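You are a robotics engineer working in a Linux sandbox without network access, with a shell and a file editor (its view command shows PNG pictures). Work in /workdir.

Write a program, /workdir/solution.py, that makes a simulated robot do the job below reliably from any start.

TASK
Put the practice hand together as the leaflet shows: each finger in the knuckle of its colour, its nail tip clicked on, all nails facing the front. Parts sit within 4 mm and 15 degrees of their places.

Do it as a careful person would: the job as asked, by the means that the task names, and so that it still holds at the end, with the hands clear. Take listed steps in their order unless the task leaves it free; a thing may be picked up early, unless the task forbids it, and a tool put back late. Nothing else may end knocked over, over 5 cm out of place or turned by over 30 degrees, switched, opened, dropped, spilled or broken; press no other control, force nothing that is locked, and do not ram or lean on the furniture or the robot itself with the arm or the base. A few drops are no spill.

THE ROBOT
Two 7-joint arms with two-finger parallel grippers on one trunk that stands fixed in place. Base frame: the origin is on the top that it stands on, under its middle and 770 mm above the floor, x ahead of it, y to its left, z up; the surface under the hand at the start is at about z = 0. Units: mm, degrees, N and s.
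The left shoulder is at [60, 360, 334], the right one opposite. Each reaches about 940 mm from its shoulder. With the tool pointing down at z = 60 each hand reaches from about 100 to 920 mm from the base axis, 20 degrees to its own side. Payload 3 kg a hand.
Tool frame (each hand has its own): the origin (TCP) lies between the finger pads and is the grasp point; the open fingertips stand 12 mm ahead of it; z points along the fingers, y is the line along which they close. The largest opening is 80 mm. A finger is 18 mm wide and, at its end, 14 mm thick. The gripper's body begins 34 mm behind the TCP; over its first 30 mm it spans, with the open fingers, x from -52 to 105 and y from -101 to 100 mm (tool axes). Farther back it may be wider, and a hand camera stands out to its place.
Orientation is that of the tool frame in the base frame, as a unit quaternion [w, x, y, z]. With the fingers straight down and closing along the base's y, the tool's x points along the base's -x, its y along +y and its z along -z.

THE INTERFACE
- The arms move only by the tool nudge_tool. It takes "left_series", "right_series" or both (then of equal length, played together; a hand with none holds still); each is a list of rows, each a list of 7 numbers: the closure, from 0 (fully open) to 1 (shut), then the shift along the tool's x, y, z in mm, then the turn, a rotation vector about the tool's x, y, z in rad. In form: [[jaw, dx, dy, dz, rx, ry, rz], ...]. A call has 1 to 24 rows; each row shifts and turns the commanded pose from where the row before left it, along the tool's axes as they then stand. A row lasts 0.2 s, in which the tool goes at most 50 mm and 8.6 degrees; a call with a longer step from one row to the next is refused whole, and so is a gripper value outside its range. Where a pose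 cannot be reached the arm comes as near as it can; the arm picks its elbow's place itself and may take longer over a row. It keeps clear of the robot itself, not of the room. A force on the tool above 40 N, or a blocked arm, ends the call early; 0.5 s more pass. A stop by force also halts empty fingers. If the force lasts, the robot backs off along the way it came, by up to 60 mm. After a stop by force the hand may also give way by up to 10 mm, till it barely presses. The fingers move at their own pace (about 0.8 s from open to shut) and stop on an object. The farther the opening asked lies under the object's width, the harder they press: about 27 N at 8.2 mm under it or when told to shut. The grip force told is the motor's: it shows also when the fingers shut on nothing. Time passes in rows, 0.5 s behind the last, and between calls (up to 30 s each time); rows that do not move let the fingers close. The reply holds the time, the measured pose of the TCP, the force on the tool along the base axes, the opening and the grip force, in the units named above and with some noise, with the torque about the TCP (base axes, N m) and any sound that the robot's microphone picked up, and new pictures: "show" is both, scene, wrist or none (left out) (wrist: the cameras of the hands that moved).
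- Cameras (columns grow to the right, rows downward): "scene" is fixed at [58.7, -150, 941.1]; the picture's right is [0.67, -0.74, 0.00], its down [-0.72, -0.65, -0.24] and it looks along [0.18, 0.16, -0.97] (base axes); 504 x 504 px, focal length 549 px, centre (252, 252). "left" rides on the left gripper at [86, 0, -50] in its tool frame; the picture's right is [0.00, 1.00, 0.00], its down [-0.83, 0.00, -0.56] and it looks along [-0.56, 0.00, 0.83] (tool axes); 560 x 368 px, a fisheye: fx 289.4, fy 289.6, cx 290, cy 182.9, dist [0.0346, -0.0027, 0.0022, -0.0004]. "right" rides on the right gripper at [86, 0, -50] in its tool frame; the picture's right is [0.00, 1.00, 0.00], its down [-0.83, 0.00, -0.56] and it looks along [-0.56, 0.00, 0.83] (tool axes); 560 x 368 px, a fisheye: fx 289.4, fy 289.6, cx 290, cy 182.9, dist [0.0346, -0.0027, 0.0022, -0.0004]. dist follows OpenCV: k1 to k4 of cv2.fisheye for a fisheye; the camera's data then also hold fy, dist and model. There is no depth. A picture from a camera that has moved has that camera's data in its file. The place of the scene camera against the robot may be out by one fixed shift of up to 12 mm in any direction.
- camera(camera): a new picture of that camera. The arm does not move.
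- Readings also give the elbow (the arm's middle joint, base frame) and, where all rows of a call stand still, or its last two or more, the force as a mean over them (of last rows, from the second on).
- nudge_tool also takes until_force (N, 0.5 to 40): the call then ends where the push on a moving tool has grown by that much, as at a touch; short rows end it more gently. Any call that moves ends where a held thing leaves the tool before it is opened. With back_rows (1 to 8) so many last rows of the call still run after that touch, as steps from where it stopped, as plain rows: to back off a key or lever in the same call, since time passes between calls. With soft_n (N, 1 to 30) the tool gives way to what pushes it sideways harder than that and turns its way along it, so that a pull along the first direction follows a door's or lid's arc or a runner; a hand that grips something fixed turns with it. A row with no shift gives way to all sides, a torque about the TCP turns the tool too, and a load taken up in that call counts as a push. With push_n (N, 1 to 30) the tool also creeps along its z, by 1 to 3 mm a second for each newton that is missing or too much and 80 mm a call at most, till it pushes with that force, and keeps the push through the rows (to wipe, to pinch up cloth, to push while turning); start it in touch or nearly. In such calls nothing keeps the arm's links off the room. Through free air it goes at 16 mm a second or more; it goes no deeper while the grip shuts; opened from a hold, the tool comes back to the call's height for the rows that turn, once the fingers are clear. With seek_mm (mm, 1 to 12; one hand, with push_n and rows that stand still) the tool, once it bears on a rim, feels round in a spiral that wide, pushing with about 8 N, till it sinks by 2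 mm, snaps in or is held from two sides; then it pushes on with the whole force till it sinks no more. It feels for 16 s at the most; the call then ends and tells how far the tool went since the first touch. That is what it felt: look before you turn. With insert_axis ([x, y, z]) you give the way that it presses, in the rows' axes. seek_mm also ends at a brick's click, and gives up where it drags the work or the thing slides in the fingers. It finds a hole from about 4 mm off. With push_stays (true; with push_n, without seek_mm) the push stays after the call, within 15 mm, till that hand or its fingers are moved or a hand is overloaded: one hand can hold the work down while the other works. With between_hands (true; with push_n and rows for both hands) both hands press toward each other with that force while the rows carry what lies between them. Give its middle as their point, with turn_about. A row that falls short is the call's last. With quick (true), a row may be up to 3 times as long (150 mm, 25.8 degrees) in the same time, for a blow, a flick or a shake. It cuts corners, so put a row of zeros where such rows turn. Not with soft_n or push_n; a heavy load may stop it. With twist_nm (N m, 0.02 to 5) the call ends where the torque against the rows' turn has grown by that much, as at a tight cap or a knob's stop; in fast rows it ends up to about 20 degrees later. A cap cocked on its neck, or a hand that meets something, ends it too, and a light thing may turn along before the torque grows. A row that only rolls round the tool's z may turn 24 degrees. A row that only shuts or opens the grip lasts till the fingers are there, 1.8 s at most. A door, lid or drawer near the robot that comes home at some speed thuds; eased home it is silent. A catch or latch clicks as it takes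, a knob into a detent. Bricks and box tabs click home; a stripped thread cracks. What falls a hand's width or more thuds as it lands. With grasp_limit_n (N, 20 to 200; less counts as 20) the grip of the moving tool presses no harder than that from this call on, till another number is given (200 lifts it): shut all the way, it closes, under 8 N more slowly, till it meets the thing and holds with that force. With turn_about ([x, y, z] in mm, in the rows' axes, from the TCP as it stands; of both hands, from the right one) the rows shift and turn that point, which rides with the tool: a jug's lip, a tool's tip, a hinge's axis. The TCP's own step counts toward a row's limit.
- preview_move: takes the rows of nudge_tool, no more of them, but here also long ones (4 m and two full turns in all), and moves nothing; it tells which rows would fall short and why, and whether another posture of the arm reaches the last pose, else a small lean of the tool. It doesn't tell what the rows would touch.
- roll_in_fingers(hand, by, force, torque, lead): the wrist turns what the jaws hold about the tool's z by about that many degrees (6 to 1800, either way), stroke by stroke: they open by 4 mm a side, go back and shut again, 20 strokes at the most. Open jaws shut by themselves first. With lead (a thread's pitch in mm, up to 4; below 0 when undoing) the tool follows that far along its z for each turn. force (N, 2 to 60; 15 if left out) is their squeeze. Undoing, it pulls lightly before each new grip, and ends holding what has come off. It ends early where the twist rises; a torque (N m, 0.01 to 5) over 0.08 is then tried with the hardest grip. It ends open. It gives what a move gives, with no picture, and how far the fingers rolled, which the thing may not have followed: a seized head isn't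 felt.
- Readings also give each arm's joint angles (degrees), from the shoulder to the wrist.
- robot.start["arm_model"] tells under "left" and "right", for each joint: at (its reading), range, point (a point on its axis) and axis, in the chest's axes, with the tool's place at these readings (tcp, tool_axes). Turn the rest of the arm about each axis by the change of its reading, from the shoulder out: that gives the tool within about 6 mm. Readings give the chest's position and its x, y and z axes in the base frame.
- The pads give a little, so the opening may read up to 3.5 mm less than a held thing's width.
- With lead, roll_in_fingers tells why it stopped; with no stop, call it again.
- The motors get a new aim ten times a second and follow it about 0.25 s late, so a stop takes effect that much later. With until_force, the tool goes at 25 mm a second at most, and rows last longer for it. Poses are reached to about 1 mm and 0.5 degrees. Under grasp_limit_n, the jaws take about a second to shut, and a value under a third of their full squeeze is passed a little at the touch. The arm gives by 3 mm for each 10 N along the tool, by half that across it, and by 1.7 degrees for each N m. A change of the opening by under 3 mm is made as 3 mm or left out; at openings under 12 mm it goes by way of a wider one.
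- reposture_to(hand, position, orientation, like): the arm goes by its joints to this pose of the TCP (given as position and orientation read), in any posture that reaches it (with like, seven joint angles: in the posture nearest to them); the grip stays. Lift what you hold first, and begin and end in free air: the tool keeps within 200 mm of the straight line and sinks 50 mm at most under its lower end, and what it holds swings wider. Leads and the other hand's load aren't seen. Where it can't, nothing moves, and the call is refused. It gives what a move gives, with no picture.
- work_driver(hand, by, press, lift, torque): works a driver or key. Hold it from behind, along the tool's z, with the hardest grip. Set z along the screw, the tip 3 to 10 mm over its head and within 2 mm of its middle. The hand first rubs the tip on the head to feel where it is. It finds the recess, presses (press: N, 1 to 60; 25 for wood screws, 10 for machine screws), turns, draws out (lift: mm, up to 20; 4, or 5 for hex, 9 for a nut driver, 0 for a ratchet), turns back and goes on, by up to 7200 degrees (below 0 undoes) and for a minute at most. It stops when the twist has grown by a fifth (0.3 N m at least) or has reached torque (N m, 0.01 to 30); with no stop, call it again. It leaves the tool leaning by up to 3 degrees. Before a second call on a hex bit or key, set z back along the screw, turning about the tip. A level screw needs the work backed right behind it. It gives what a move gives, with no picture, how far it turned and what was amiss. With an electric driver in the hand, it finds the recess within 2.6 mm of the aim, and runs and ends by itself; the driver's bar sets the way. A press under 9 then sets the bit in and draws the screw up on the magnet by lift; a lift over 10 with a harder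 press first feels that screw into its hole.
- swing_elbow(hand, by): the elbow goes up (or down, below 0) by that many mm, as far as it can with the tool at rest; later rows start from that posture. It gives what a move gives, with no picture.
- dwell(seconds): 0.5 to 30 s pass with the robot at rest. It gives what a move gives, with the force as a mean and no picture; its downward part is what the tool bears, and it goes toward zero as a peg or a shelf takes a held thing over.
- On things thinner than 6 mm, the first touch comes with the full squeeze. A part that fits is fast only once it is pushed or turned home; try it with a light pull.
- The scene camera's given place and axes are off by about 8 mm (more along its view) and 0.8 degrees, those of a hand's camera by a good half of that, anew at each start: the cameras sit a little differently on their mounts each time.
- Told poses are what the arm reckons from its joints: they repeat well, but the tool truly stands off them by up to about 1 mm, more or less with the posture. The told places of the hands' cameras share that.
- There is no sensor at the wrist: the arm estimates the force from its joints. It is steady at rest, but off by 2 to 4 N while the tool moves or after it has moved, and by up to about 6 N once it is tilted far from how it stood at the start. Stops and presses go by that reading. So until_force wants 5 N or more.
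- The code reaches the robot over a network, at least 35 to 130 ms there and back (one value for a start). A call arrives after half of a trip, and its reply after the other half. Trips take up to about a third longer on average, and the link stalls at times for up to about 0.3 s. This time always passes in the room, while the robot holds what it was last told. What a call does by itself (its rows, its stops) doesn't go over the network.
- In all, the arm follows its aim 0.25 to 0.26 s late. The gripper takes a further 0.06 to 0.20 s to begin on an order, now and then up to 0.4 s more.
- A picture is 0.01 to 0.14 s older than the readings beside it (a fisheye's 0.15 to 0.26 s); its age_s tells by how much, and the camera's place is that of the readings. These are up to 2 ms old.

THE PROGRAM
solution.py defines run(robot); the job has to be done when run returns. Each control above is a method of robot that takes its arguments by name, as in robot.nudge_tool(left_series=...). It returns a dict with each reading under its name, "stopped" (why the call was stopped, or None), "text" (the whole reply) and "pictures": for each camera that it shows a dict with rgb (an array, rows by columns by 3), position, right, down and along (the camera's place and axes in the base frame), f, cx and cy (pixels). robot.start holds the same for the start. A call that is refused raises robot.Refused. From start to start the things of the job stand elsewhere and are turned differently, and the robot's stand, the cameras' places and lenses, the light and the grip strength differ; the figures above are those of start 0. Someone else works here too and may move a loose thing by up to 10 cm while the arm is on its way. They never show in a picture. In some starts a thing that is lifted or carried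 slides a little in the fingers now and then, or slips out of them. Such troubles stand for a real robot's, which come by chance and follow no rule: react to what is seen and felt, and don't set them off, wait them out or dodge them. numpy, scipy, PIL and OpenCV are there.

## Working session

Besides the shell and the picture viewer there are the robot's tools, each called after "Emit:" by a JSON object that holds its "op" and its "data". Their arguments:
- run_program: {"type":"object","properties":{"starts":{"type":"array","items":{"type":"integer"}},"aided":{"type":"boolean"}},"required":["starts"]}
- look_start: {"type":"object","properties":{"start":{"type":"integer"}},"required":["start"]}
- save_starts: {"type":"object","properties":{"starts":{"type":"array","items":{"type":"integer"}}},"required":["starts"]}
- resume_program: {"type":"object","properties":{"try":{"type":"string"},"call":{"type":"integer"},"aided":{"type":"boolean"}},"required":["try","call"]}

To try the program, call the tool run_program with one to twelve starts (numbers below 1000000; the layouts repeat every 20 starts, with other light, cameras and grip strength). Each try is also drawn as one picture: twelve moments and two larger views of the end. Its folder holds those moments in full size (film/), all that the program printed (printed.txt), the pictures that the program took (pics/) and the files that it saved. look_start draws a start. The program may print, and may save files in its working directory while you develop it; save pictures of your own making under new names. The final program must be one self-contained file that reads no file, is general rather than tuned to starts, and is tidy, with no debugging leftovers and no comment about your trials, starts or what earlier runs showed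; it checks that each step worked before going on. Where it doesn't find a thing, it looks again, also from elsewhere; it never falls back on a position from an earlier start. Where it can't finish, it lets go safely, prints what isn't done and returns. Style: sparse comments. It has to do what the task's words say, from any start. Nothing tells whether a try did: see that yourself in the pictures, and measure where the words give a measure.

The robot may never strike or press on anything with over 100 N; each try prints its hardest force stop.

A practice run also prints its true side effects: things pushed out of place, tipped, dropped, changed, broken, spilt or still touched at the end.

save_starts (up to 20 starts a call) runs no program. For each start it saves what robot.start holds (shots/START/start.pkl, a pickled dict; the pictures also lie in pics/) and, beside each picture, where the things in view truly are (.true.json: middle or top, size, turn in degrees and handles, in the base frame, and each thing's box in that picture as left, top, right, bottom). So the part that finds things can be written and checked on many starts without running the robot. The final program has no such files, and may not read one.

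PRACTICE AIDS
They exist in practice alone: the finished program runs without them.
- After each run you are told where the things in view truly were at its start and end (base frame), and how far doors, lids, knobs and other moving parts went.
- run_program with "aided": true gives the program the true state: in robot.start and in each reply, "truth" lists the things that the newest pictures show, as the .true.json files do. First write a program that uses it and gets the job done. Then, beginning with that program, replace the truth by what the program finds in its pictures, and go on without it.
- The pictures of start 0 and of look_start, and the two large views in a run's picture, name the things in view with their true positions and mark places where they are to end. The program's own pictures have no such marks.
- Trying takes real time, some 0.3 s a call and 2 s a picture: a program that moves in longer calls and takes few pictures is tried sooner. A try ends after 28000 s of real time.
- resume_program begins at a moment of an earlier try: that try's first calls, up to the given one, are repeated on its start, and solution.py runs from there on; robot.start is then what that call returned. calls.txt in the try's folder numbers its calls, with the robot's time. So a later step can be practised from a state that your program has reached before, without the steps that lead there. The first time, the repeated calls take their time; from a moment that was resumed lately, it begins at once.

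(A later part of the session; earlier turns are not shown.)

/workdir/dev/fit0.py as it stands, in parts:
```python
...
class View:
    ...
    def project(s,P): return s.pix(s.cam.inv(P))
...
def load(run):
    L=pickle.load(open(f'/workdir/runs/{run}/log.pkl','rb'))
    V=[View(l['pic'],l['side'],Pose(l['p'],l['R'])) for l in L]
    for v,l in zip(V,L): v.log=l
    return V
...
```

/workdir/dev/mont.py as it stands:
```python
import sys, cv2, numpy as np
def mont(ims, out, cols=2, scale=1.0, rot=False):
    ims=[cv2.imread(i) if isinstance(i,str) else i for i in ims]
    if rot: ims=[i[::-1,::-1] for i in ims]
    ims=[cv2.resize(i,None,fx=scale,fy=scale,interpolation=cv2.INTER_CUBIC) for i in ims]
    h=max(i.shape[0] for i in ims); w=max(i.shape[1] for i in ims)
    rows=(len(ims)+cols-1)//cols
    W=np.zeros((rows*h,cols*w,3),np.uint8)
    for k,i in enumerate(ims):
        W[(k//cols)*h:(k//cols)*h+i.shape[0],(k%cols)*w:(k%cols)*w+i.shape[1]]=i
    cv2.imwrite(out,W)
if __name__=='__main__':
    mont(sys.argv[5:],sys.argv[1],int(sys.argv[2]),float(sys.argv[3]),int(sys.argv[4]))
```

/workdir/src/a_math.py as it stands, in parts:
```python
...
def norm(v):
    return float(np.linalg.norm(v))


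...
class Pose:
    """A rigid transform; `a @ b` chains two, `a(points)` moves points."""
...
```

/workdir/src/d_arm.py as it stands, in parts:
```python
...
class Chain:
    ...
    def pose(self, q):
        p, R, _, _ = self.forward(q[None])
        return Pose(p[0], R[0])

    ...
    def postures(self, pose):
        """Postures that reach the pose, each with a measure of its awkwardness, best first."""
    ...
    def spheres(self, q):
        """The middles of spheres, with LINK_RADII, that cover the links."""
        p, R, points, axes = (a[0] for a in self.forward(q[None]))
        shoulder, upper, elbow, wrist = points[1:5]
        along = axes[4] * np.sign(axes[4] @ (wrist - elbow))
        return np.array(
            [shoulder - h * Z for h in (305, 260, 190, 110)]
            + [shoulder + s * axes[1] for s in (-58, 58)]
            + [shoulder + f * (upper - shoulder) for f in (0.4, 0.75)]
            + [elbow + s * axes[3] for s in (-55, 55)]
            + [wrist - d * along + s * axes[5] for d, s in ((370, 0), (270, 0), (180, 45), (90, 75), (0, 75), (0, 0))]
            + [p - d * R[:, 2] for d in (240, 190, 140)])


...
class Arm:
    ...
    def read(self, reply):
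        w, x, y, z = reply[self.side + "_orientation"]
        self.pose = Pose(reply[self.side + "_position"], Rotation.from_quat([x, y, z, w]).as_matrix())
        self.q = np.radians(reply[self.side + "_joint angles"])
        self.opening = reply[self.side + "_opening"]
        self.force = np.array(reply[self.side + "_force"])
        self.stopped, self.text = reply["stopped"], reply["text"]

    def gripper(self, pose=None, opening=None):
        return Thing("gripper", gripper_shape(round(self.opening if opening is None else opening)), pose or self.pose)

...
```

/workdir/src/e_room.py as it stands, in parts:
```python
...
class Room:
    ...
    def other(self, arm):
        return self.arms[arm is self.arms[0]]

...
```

Emit:
{"op": "resume_program", "data": {"try": "010_start7", "call": 21}}

```text
start 7: the program ran to its end; ended at 26 s after 6 calls; force stops 0; side effects: none; picture: runs/012_start7/film.png
truly, at the start (base frame, mm): practice hand middle [230.0, -21.0, 66.0], turned -105.0 degrees; practice thumb middle [170.0, 171.0, 24.0], turned 26.0 degrees; practice index finger middle [301.0, 177.0, 40.0], turned -117.0 degrees; practice middle finger middle [247.0, 268.0, 45.0], turned -89.0 degrees; practice ring finger middle [308.0, 232.0, 42.0], turned -72.0 degrees; practice little finger middle [240.0, 213.0, 34.0], turned -107.0 degrees; red nail tip middle [201.0, -216.0, 31.0], turned -100.0 degrees; yellow nail tip middle [271.0, -222.0, 20.0], turned -126.0 degrees; green nail tip middle [193.0, -254.0, 21.0], turned -102.0 degrees; blue nail tip middle [263.0, -184.0, 31.0], turned -93.0 degrees; purple nail tip middle [272.0, -294.0, 31.0], turned -71.0 degrees; practice hand leaflet middle [527.0, -162.0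, 133.0], turned -79.0 degrees; nail tip board middle [238.0, -242.0, 9.0], turned -85.0 degrees; finger block middle [278.0, 236.0, 10.0], turned -97.0 degrees
truly, at the end (base frame, mm): practice hand middle [230.0, -21.0, 66.0], turned -105.0 degrees; practice thumb middle [170.0, 171.0, 24.0], turned 26.0 degrees; practice index finger middle [301.0, 177.0, 40.0], turned -117.0 degrees; practice middle finger middle [247.0, 268.0, 45.0], turned -89.0 degrees; practice ring finger middle [308.0, 232.0, 42.0], turned -72.0 degrees; practice little finger middle [240.0, 213.0, 34.0], turned -107.0 degrees; red nail tip middle [201.0, -216.0, 31.0], turned -100.0 degrees; yellow nail tip middle [271.0, -222.0, 20.0], turned -126.0 degrees; green nail tip middle [193.0, -254.0, 21.0], turned -102.0 degrees; blue nail tip middle [263.0, -184.0, 31.0], turned -93.0 degrees; purple nail tip middle [272.0, -294.0, 31.0], turned -71.0 degrees; nail tip board middle [238.0, -242.0, 9.0], turned -85.0 degrees; practice hand leaflet middle [527.0, -162.0, 133.0], turned -79.0 degrees
xt', 'clock', 'left_position', 'left_orientation', 'left_force', 'left_ft_torque', 'left_opening', 'left_finger_force', 'left_joint angles', 'left_elbow', 'right_position', 'right_orientation', 'right_force', 'right_ft_torque', 'right_opening', 'right_finger_force', 'right_joint angles', 'right_elbow', 'chest position', 'chest axes', 'taken', 'pictures', 'arm_model'])
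taken
{'left_position': [238.0, -246.2, 143.1], 'left_joint angles': [30.3, 53.9, 58.5, 91.4, -46.9, 78.8, 10.6], 'right_position': [310.0, -470.0, 563.9], 'right_joint angles': [-23.9, -46.7, 0.0, 124.8, 0.1, 102.0, 1.1], 'chest position': [0.1, -0.0, 334.0]}
[0, 0, 0, -40, 0, 0, 0] {'stopped': None, 'text': 'left hand would fall short: row 2, 3 (row 2: the arm would meet the other arm; short by 31.0 mm and 0.0 degrees; no clear posture reaches the last pose from here; it does with the tool turned by [0.0, 14.0, 4.0] degrees about the base axes)'}
[0, 20, 0, 0, 0, 0, 0] {'stopped': None, 'text': 'every row is in reach'}
[0, -20, 0, 0, 0, 0, 0] {'stopped': None, 'text': 'left hand would fall short: row 2, 3 (row 2: the arm would meet the other arm; short by 10.0 mm and 0.0 degrees; no clear posture reaches the last pose from here; it does with the tool turned by [-15.0, 0.0, 0.0] degrees about the base axes)'}
[0, 0, 20, 0, 0, 0, 0] {'stopped': None, 'text': 'every row is in reach'}
[0, 0, -20, 0, 0, 0, 0] {'stopped': None, 'text': 'left hand would fall short: row 2, 3 (row 2: the arm would meet the other arm; short by 9.0 mm and 0.0 degrees; no clear posture reaches the last pose from here; it does with the tool turned by [-11.0, 10.0, 3.0] degrees about the base axes)'}
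dict_keys(['stopped', 'text', 'left hand would fall short', 'pictures'])
clock: 25.5
left_position: [237.6, -256.3, 181.6]
left_orientation: [-0.092, 0.701, 0.701, 0.092]
left_force: [-0.2, -0.4, -0.4]
left_ft_torque: [0.03, -0.06, -0.09]
left_opening: 80.1
left_finger_force: 0.0
left_joint angles: [31.4, 51.9, 59.6, 88.0, -44.5, 82.6, 9.2]
left_elbow: [257.1, 156.2, 496.0]
right_position: [310.0, -470.0, 563.9]
right_orientation: [0.0, 0.217, 0.976, 0.001]
right_force: [1.0, 0.6, -0.2]
right_ft_torque: [-0.08, -0.03, 0.18]
right_opening: 80.1
right_finger_force: 0.1
right_joint angles: [-23.9, -46.7, 0.0, 124.8, 0.1, 102.0, 1.1]
right_elbow: [-99.0, -290.0, 610.9]
left joints allow a turn about the tool's z of: [220.0, -40.0]
chest position: [0.1, -0.0, 334.0]
chest axes: [[1.0, 0.0, 0.0], [0.0, 1.0, 0.0], [0.0, 0.0, 1.0]]
```

```bash
cd /workdir && cat > dev/t1.py <<'EOF'
import pickle,glob
for f in sorted(glob.glob('/workdir/src/*.py')): exec(open(f).read())
np.set_printoptions(suppress=True,precision=1,linewidth=200)
class Rb: pass
def mk(D):
    r=Rb(); r.start=D['start']; return Room(r)
def detail(room,arm,q,oq):
    o=room.other(arm); a=arm.chain.spheres(q); b=o.chain.spheres(oq)
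    G=np.linalg.norm(a[:,None]-b,axis=2)-LINK_RADII[:,None]-LINK_RADII
    i,j=np.unravel_index(G.argmin(),G.shape)
    g=arm.gripper(arm.chain.pose(q),80); P=g.pose(g.shape.probes)
    d=cKDTree(P).query(b)[0]-LINK_RADII
    return 'links %.0f (%d,%d) gripper %.0f (%d)'%(G.min(),i,j,d.min(),d.argmin())
if __name__=='__main__':
  for f in sorted(glob.glob('runs/01[01]*/data.pkl')):
    D=pickle.load(open(f,'rb')); room=mk(D)
    for l in D['log']:
        arm=room.arms[l['side']=='right']; oq=room.rest[room.other(arm)].q
        if l['tag'] in('board','block','thumb') and abs(np.degrees(l['q'][2]))>14:
            p=Pose(l['p'],l['R']); q0=arm.chain.postures(p)[0][1]
            print(f[9:16],l['tag'],np.degrees(l['q']).round(),detail(room,arm,l['q'],oq),'| nominal',detail(room,arm,q0,oq))
  print(detail(room,room.arms[0],np.radians([31.4, 51.9, 59.6, 88.0, -44.5, 82.6, 9.2]),room.rest[room.arms[1]].q))
EOF
python dev/t1.py
```

```text
start0/ board [ 45.  44.  34.  88. -29.  72.  -2.] links 72 (17,5) gripper 59 (3) | nominal links 66 (15,5) gripper 58 (3)
start10 board [ 53.  38.  22.  93. -20.  68.  -7.] links 73 (17,5) gripper 63 (5) | nominal links 73 (15,5) gripper 63 (5)
start3/ board [ 40.  48.  43.  87. -35.  75.   1.] links 65 (17,5) gripper 51 (3) | nominal links 60 (15,5) gripper 51 (3)
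start4/ board [ 38.  50.  47.  86. -38.  76.   3.] links 65 (17,5) gripper 49 (3) | nominal links 57 (15,5) gripper 48 (3)
start4/ block [ 56.  36.  18.  92. -16.  69. -10.] links 25 (14,4) gripper 53 (4) | nominal links 12 (14,4) gripper 53 (4)
start5/ board [ 40.  48.  42.  85. -35.  75.   1.] links 71 (17,5) gripper 54 (3) | nominal links 62 (15,5) gripper 54 (3)
start5/ thumb [57. 55. 22. 70. -4. 62. 73.] links 6 (14,4) gripper 36 (3) | nominal links -3 (14,4) gripper 37 (3)
start6/ board [ 56.  40.  18.  88. -18.  69. -10.] links 85 (17,5) gripper 70 (5) | nominal links 77 (15,5) gripper 70 (5)
start6/ block [ 46.  38.  31.  92. -24.  71.  -5.] links 30 (14,4) gripper 49 (4) | nominal links 8 (14,4) gripper 49 (4)
start7/ board [ 30.  54.  58.  91. -47.  79.  11.] links 34 (17,5) gripper 28 (3) | nominal links 35 (17,5) gripper 29 (3)
start9/ board [ 51.  41.  25.  89. -22.  70.  -7.] links 79 (17,5) gripper 65 (5) | nominal links 74 (15,5) gripper 65 (5)
start9/ thumb [ 56.  64.  32.  53. -32.  85.  -7.] links 11 (14,4) gripper 71 (3) | nominal links -2 (13,4) gripper 71 (3)
start12 board [ 53.  39.  22.  90. -20.  68.  -8.] links 80 (17,5) gripper 66 (5) | nominal links 76 (15,5) gripper 66 (5)
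start12 thumb [ 47.  67.  47.  62. -58.  69. -85.] links 10 (14,4) gripper 121 (3) | nominal links -13 (14,4) gripper 122 (3)
start15 board [ 52.  40.  23.  89. -21.  69.  -8.] links 80 (17,5) gripper 66 (5) | nominal links 74 (15,5) gripper 66 (5)
start15 block [ 57.  36.  17.  91. -16.  69. -10.] links 25 (14,4) gripper 56 (4) | nominal links 12 (14,4) gripper 55 (4)
start16 board [ 58.  36.  15.  95. -15.  66. -10.] links 73 (17,5) gripper 62 (5) | nominal links 72 (17,5) gripper 61 (5)
start17 board [ 45.  44.  34.  88. -29.  71.  -3.] links 72 (17,5) gripper 58 (3) | nominal links 67 (15,5) gripper 59 (3)
start18 board [ 44.  39.  33.  95. -26.  68.  -2.] links 60 (17,5) gripper 53 (5) | nominal links 60 (17,5) gripper 53 (5)
start19 thumb [ 40.  27.  37. 124. -43.  39. -71.] links 24 (16,4) gripper 50 (3) | nominal links 24 (16,4) gripper 49 (3)
links 28 (18,5) gripper 5 (5)
```

```bash
cd /workdir && sed -i 's/wrist - d \* along + s \* axes\[5\]/wrist - d * along - s * axes[5]/' src/d_arm.py && python dev/t1.py; python - <<'EOF'
import cv2
a=cv2.imread('/workdir/runs/010_start7/film/04_11s.png'); b=cv2.imread('/workdir/runs/010_start7/film/08_24s.png')
import glob
fs=sorted(glob.glob('/workdir/runs/010_start6/film/*'))
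import sys; sys.path.insert(0,'/workdir/dev')
from mont import mont
mont([a,b]+[f for f in sorted(glob.glob('/workdir/runs/010_start0/film/*'))[8:10]]+fs[8:10],'/workdir/v/a.png',3,1)
EOF
```

```text
start0/ board [ 45.  44.  34.  88. -29.  72.  -2.] links 22 (14,5) gripper 59 (3) | nominal links -4 (14,5) gripper 58 (3)
start10 board [ 53.  38.  22.  93. -20.  68.  -7.] links 21 (14,5) gripper 63 (5) | nominal links 4 (14,5) gripper 63 (5)
start3/ board [ 40.  48.  43.  87. -35.  75.   1.] links 23 (14,5) gripper 51 (3) | nominal links -10 (14,5) gripper 51 (3)
start4/ board [ 38.  50.  47.  86. -38.  76.   3.] links 23 (14,5) gripper 49 (3) | nominal links -13 (14,5) gripper 48 (3)
start4/ block [ 56.  36.  18.  92. -16.  69. -10.] links 76 (18,4) gripper 53 (4) | nominal links 76 (18,4) gripper 53 (4)
start5/ board [ 40.  48.  42.  85. -35.  75.   1.] links 24 (14,5) gripper 54 (3) | nominal links -9 (14,5) gripper 54 (3)
start5/ thumb [57. 55. 22. 70. -4. 62. 73.] links 76 (15,4) gripper 36 (3) | nominal links 63 (15,4) gripper 37 (3)
start6/ board [ 56.  40.  18.  88. -18.  69. -10.] links 19 (14,5) gripper 70 (5) | nominal links 6 (14,5) gripper 70 (5)
start6/ block [ 46.  38.  31.  92. -24.  71.  -5.] links 70 (18,4) gripper 49 (4) | nominal links 70 (18,4) gripper 49 (4)
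start7/ board [ 30.  54.  58.  91. -47.  79.  11.] links 25 (14,5) gripper 28 (3) | nominal links -22 (14,5) gripper 29 (3)
start9/ board [ 51.  41.  25.  89. -22.  70.  -7.] links 22 (14,5) gripper 65 (5) | nominal links 3 (14,5) gripper 65 (5)
start9/ thumb [ 56.  64.  32.  53. -32.  85.  -7.] links 83 (15,4) gripper 71 (3) | nominal links 65 (15,4) gripper 71 (3)
start12 board [ 53.  39.  22.  90. -20.  68.  -8.] links 22 (14,5) gripper 66 (5) | nominal links 5 (14,5) gripper 66 (5)
start12 thumb [ 47.  67.  47.  62. -58.  69. -85.] links 77 (15,4) gripper 121 (3) | nominal links 53 (15,4) gripper 122 (3)
start15 board [ 52.  40.  23.  89. -21.  69.  -8.] links 21 (14,5) gripper 66 (5) | nominal links 4 (14,5) gripper 66 (5)
start15 block [ 57.  36.  17.  91. -16.  69. -10.] links 79 (18,4) gripper 56 (4) | nominal links 78 (18,4) gripper 55 (4)
start16 board [ 58.  36.  15.  95. -15.  66. -10.] links 19 (14,5) gripper 62 (5) | nominal links 6 (14,5) gripper 61 (5)
start17 board [ 45.  44.  34.  88. -29.  71.  -3.] links 23 (14,5) gripper 58 (3) | nominal links -3 (14,5) gripper 59 (3)
start18 board [ 44.  39.  33.  95. -26.  68.  -2.] links 26 (14,5) gripper 53 (5) | nominal links -0 (14,5) gripper 53 (5)
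start19 thumb [ 40.  27.  37. 124. -43.  39. -71.] links 24 (16,4) gripper 50 (3) | nominal links 24 (16,4) gripper 49 (3)
links 28 (18,5) gripper 5 (5)
```

View /workdir/v/a.png

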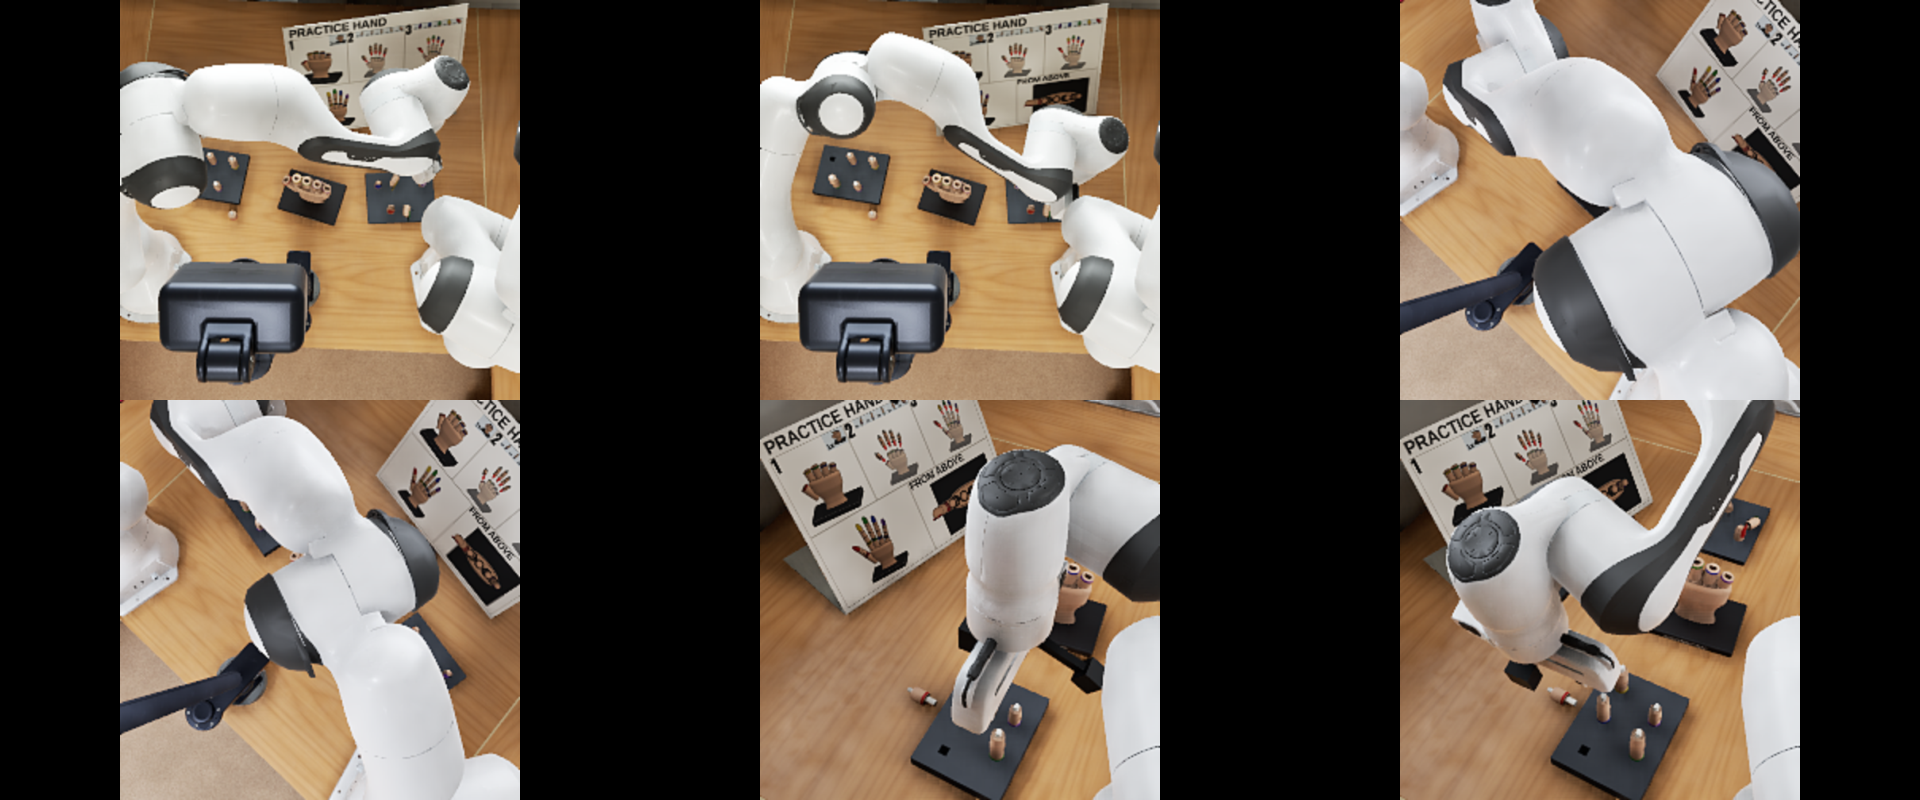

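```bash
cd /workdir
mkdir -p ds; for d in runs/009_start1 runs/010_start* runs/011_start*; do n=${d##*start}; cp $d/data.pkl ds/$n.pkl; done; python - <<'EOF'
import pickle,sys,cv2
sys.path.insert(0,'/workdir/dev')
from mont import mont
ims=[]
for s in range(20):
    D=pickle.load(open(f'/workdir/ds/{s}.pkl','rb'))
    l=[l for l in D['log'] if l['tag']=='over'][0 if s%2 else (3 if s!=7 else 0)]
    im=l['pic']['rgb'][::-1,::-1,::-1].copy(); cv2.putText(im,str(s),(3,360),0,0.7,(255,255,0),2); ims.append(im)
mont(ims,'/workdir/v/a.png',4,0.85)
EOF
```

```text
(no output)
```

View /workdir/v/a.png

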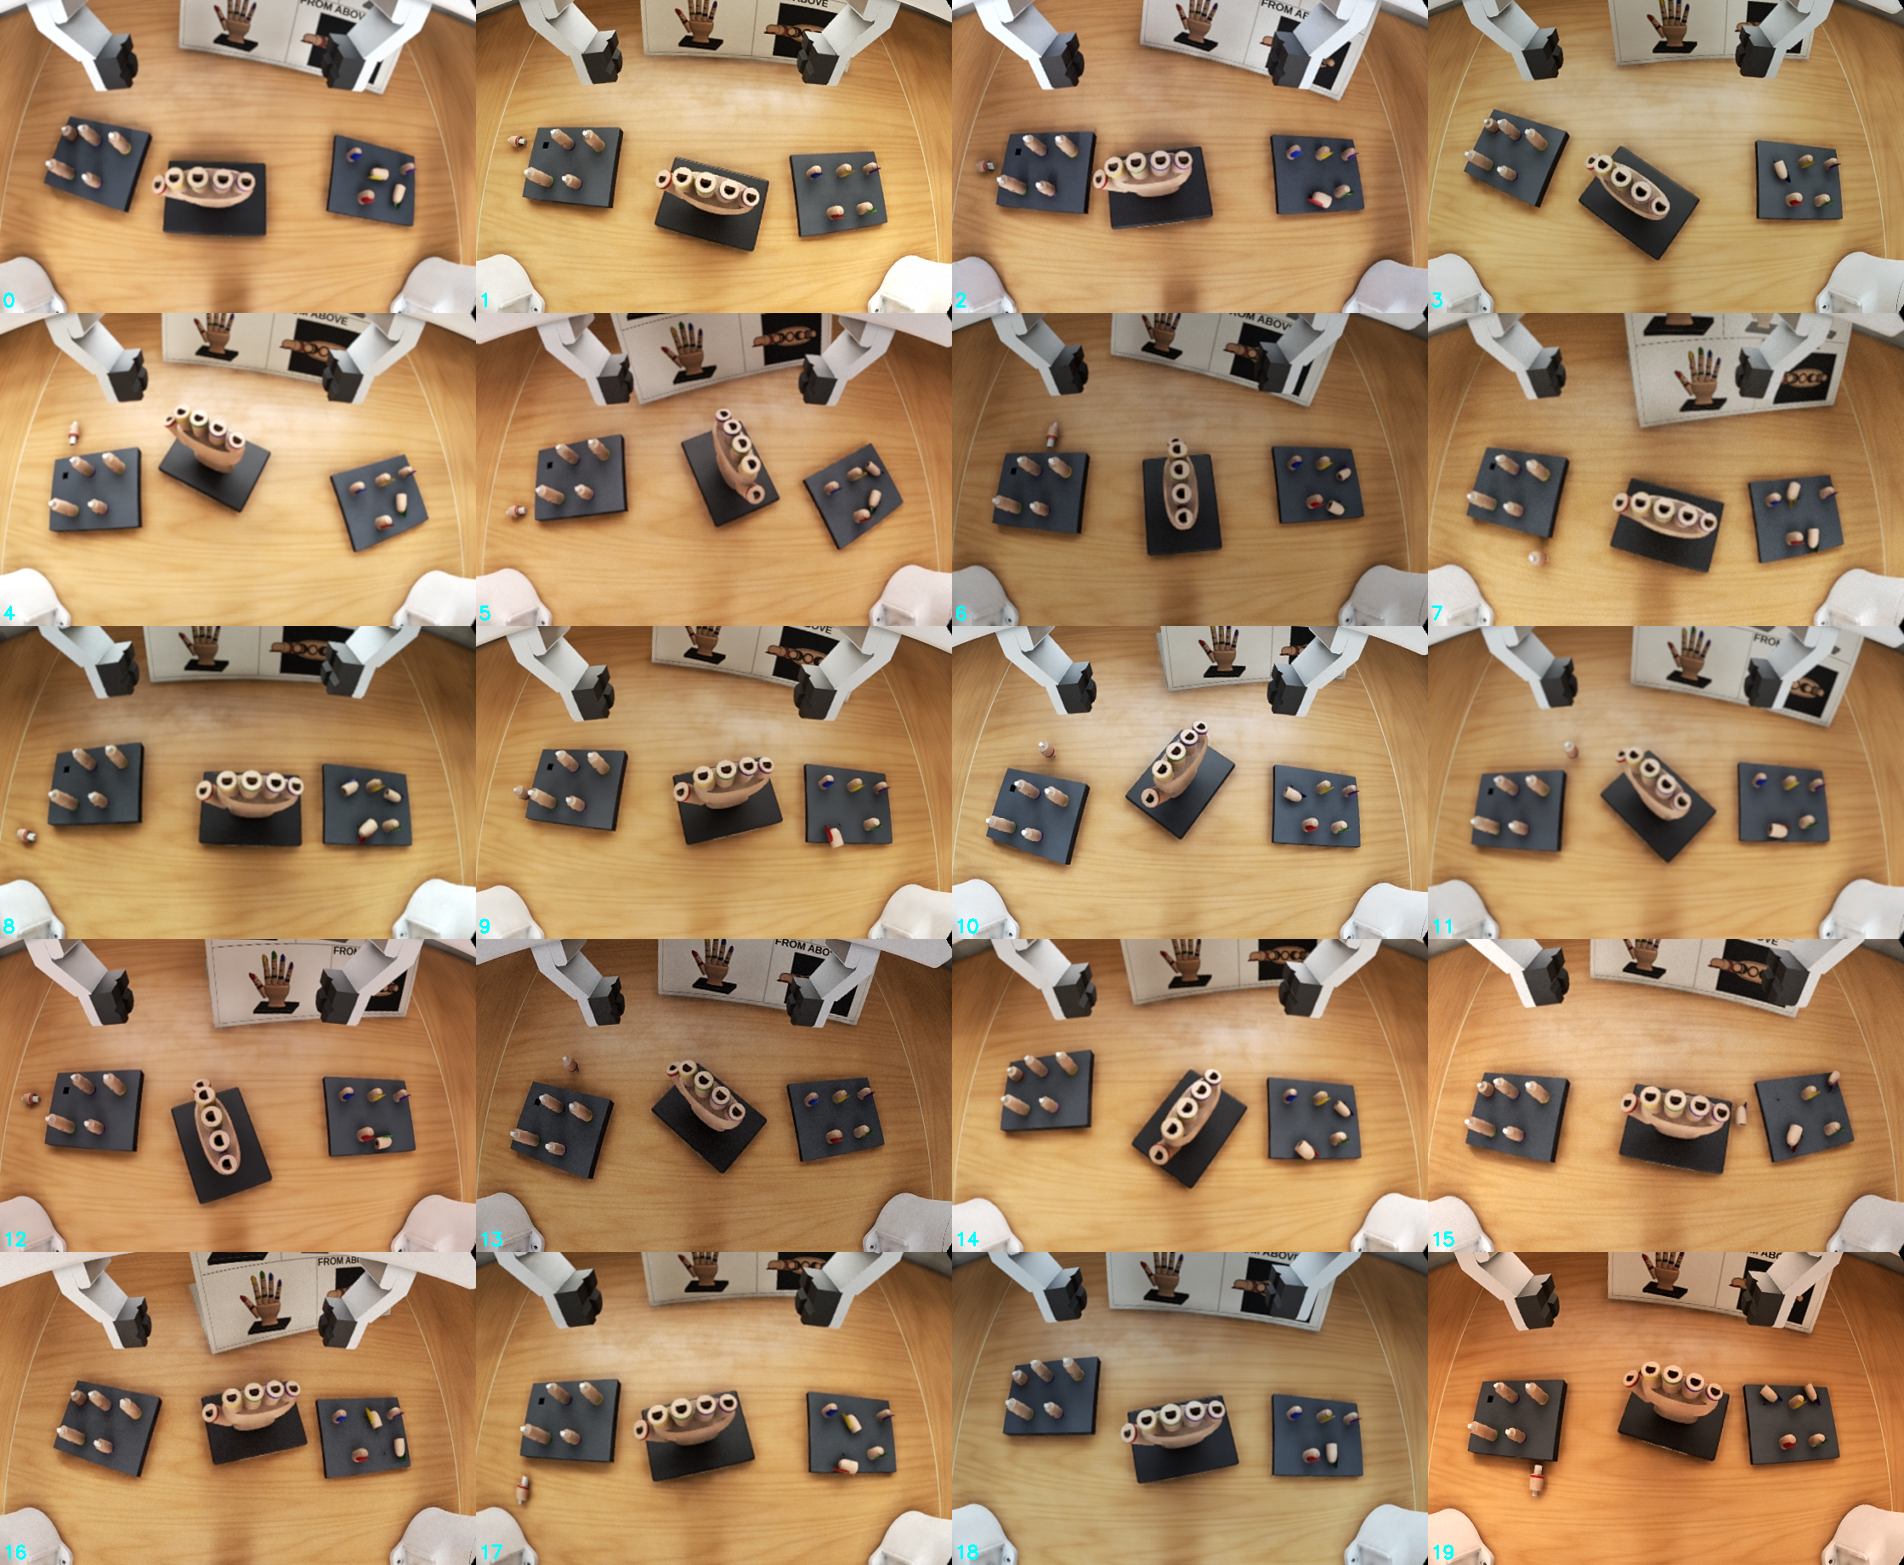

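```bash
cd /workdir && cat > dev/t2.py <<'EOF'
import sys; sys.path.insert(0,'/workdir/dev')
from fit0 import *
ims=[]
for s in (0,6,10,13,4,15):
    D=pickle.load(open(f'/workdir/ds/{s}.pkl','rb'))
    for tag,name in (('block','ring finger'),('thumb','thumb finger')):
        row=[]
        for l in [l for l in D['log'] if l['tag']==tag][:3]:
            v=View(l['pic'],l['side'],Pose(l['p'],l['R'])); c=v.project(np.array(D['truth'][name]['centre'])+[0,0,8]).round().astype(int)
            M=np.array([[3.5,0,-3.5*(c[0]-42)],[0,3.5,-3.5*(c[1]-42)]],float)
            row.append(cv2.warpAffine(np.ascontiguousarray(v.rgb[...,::-1]),M,(294,294),flags=cv2.INTER_CUBIC)[::-1,::-1].copy())
        ims+=row+[np.zeros((294,294,3),np.uint8)]*(3-len(row))
mont(ims,'/workdir/v/a.png',6,1)
EOF
python dev/t2.py
```

```text
(no output)
```

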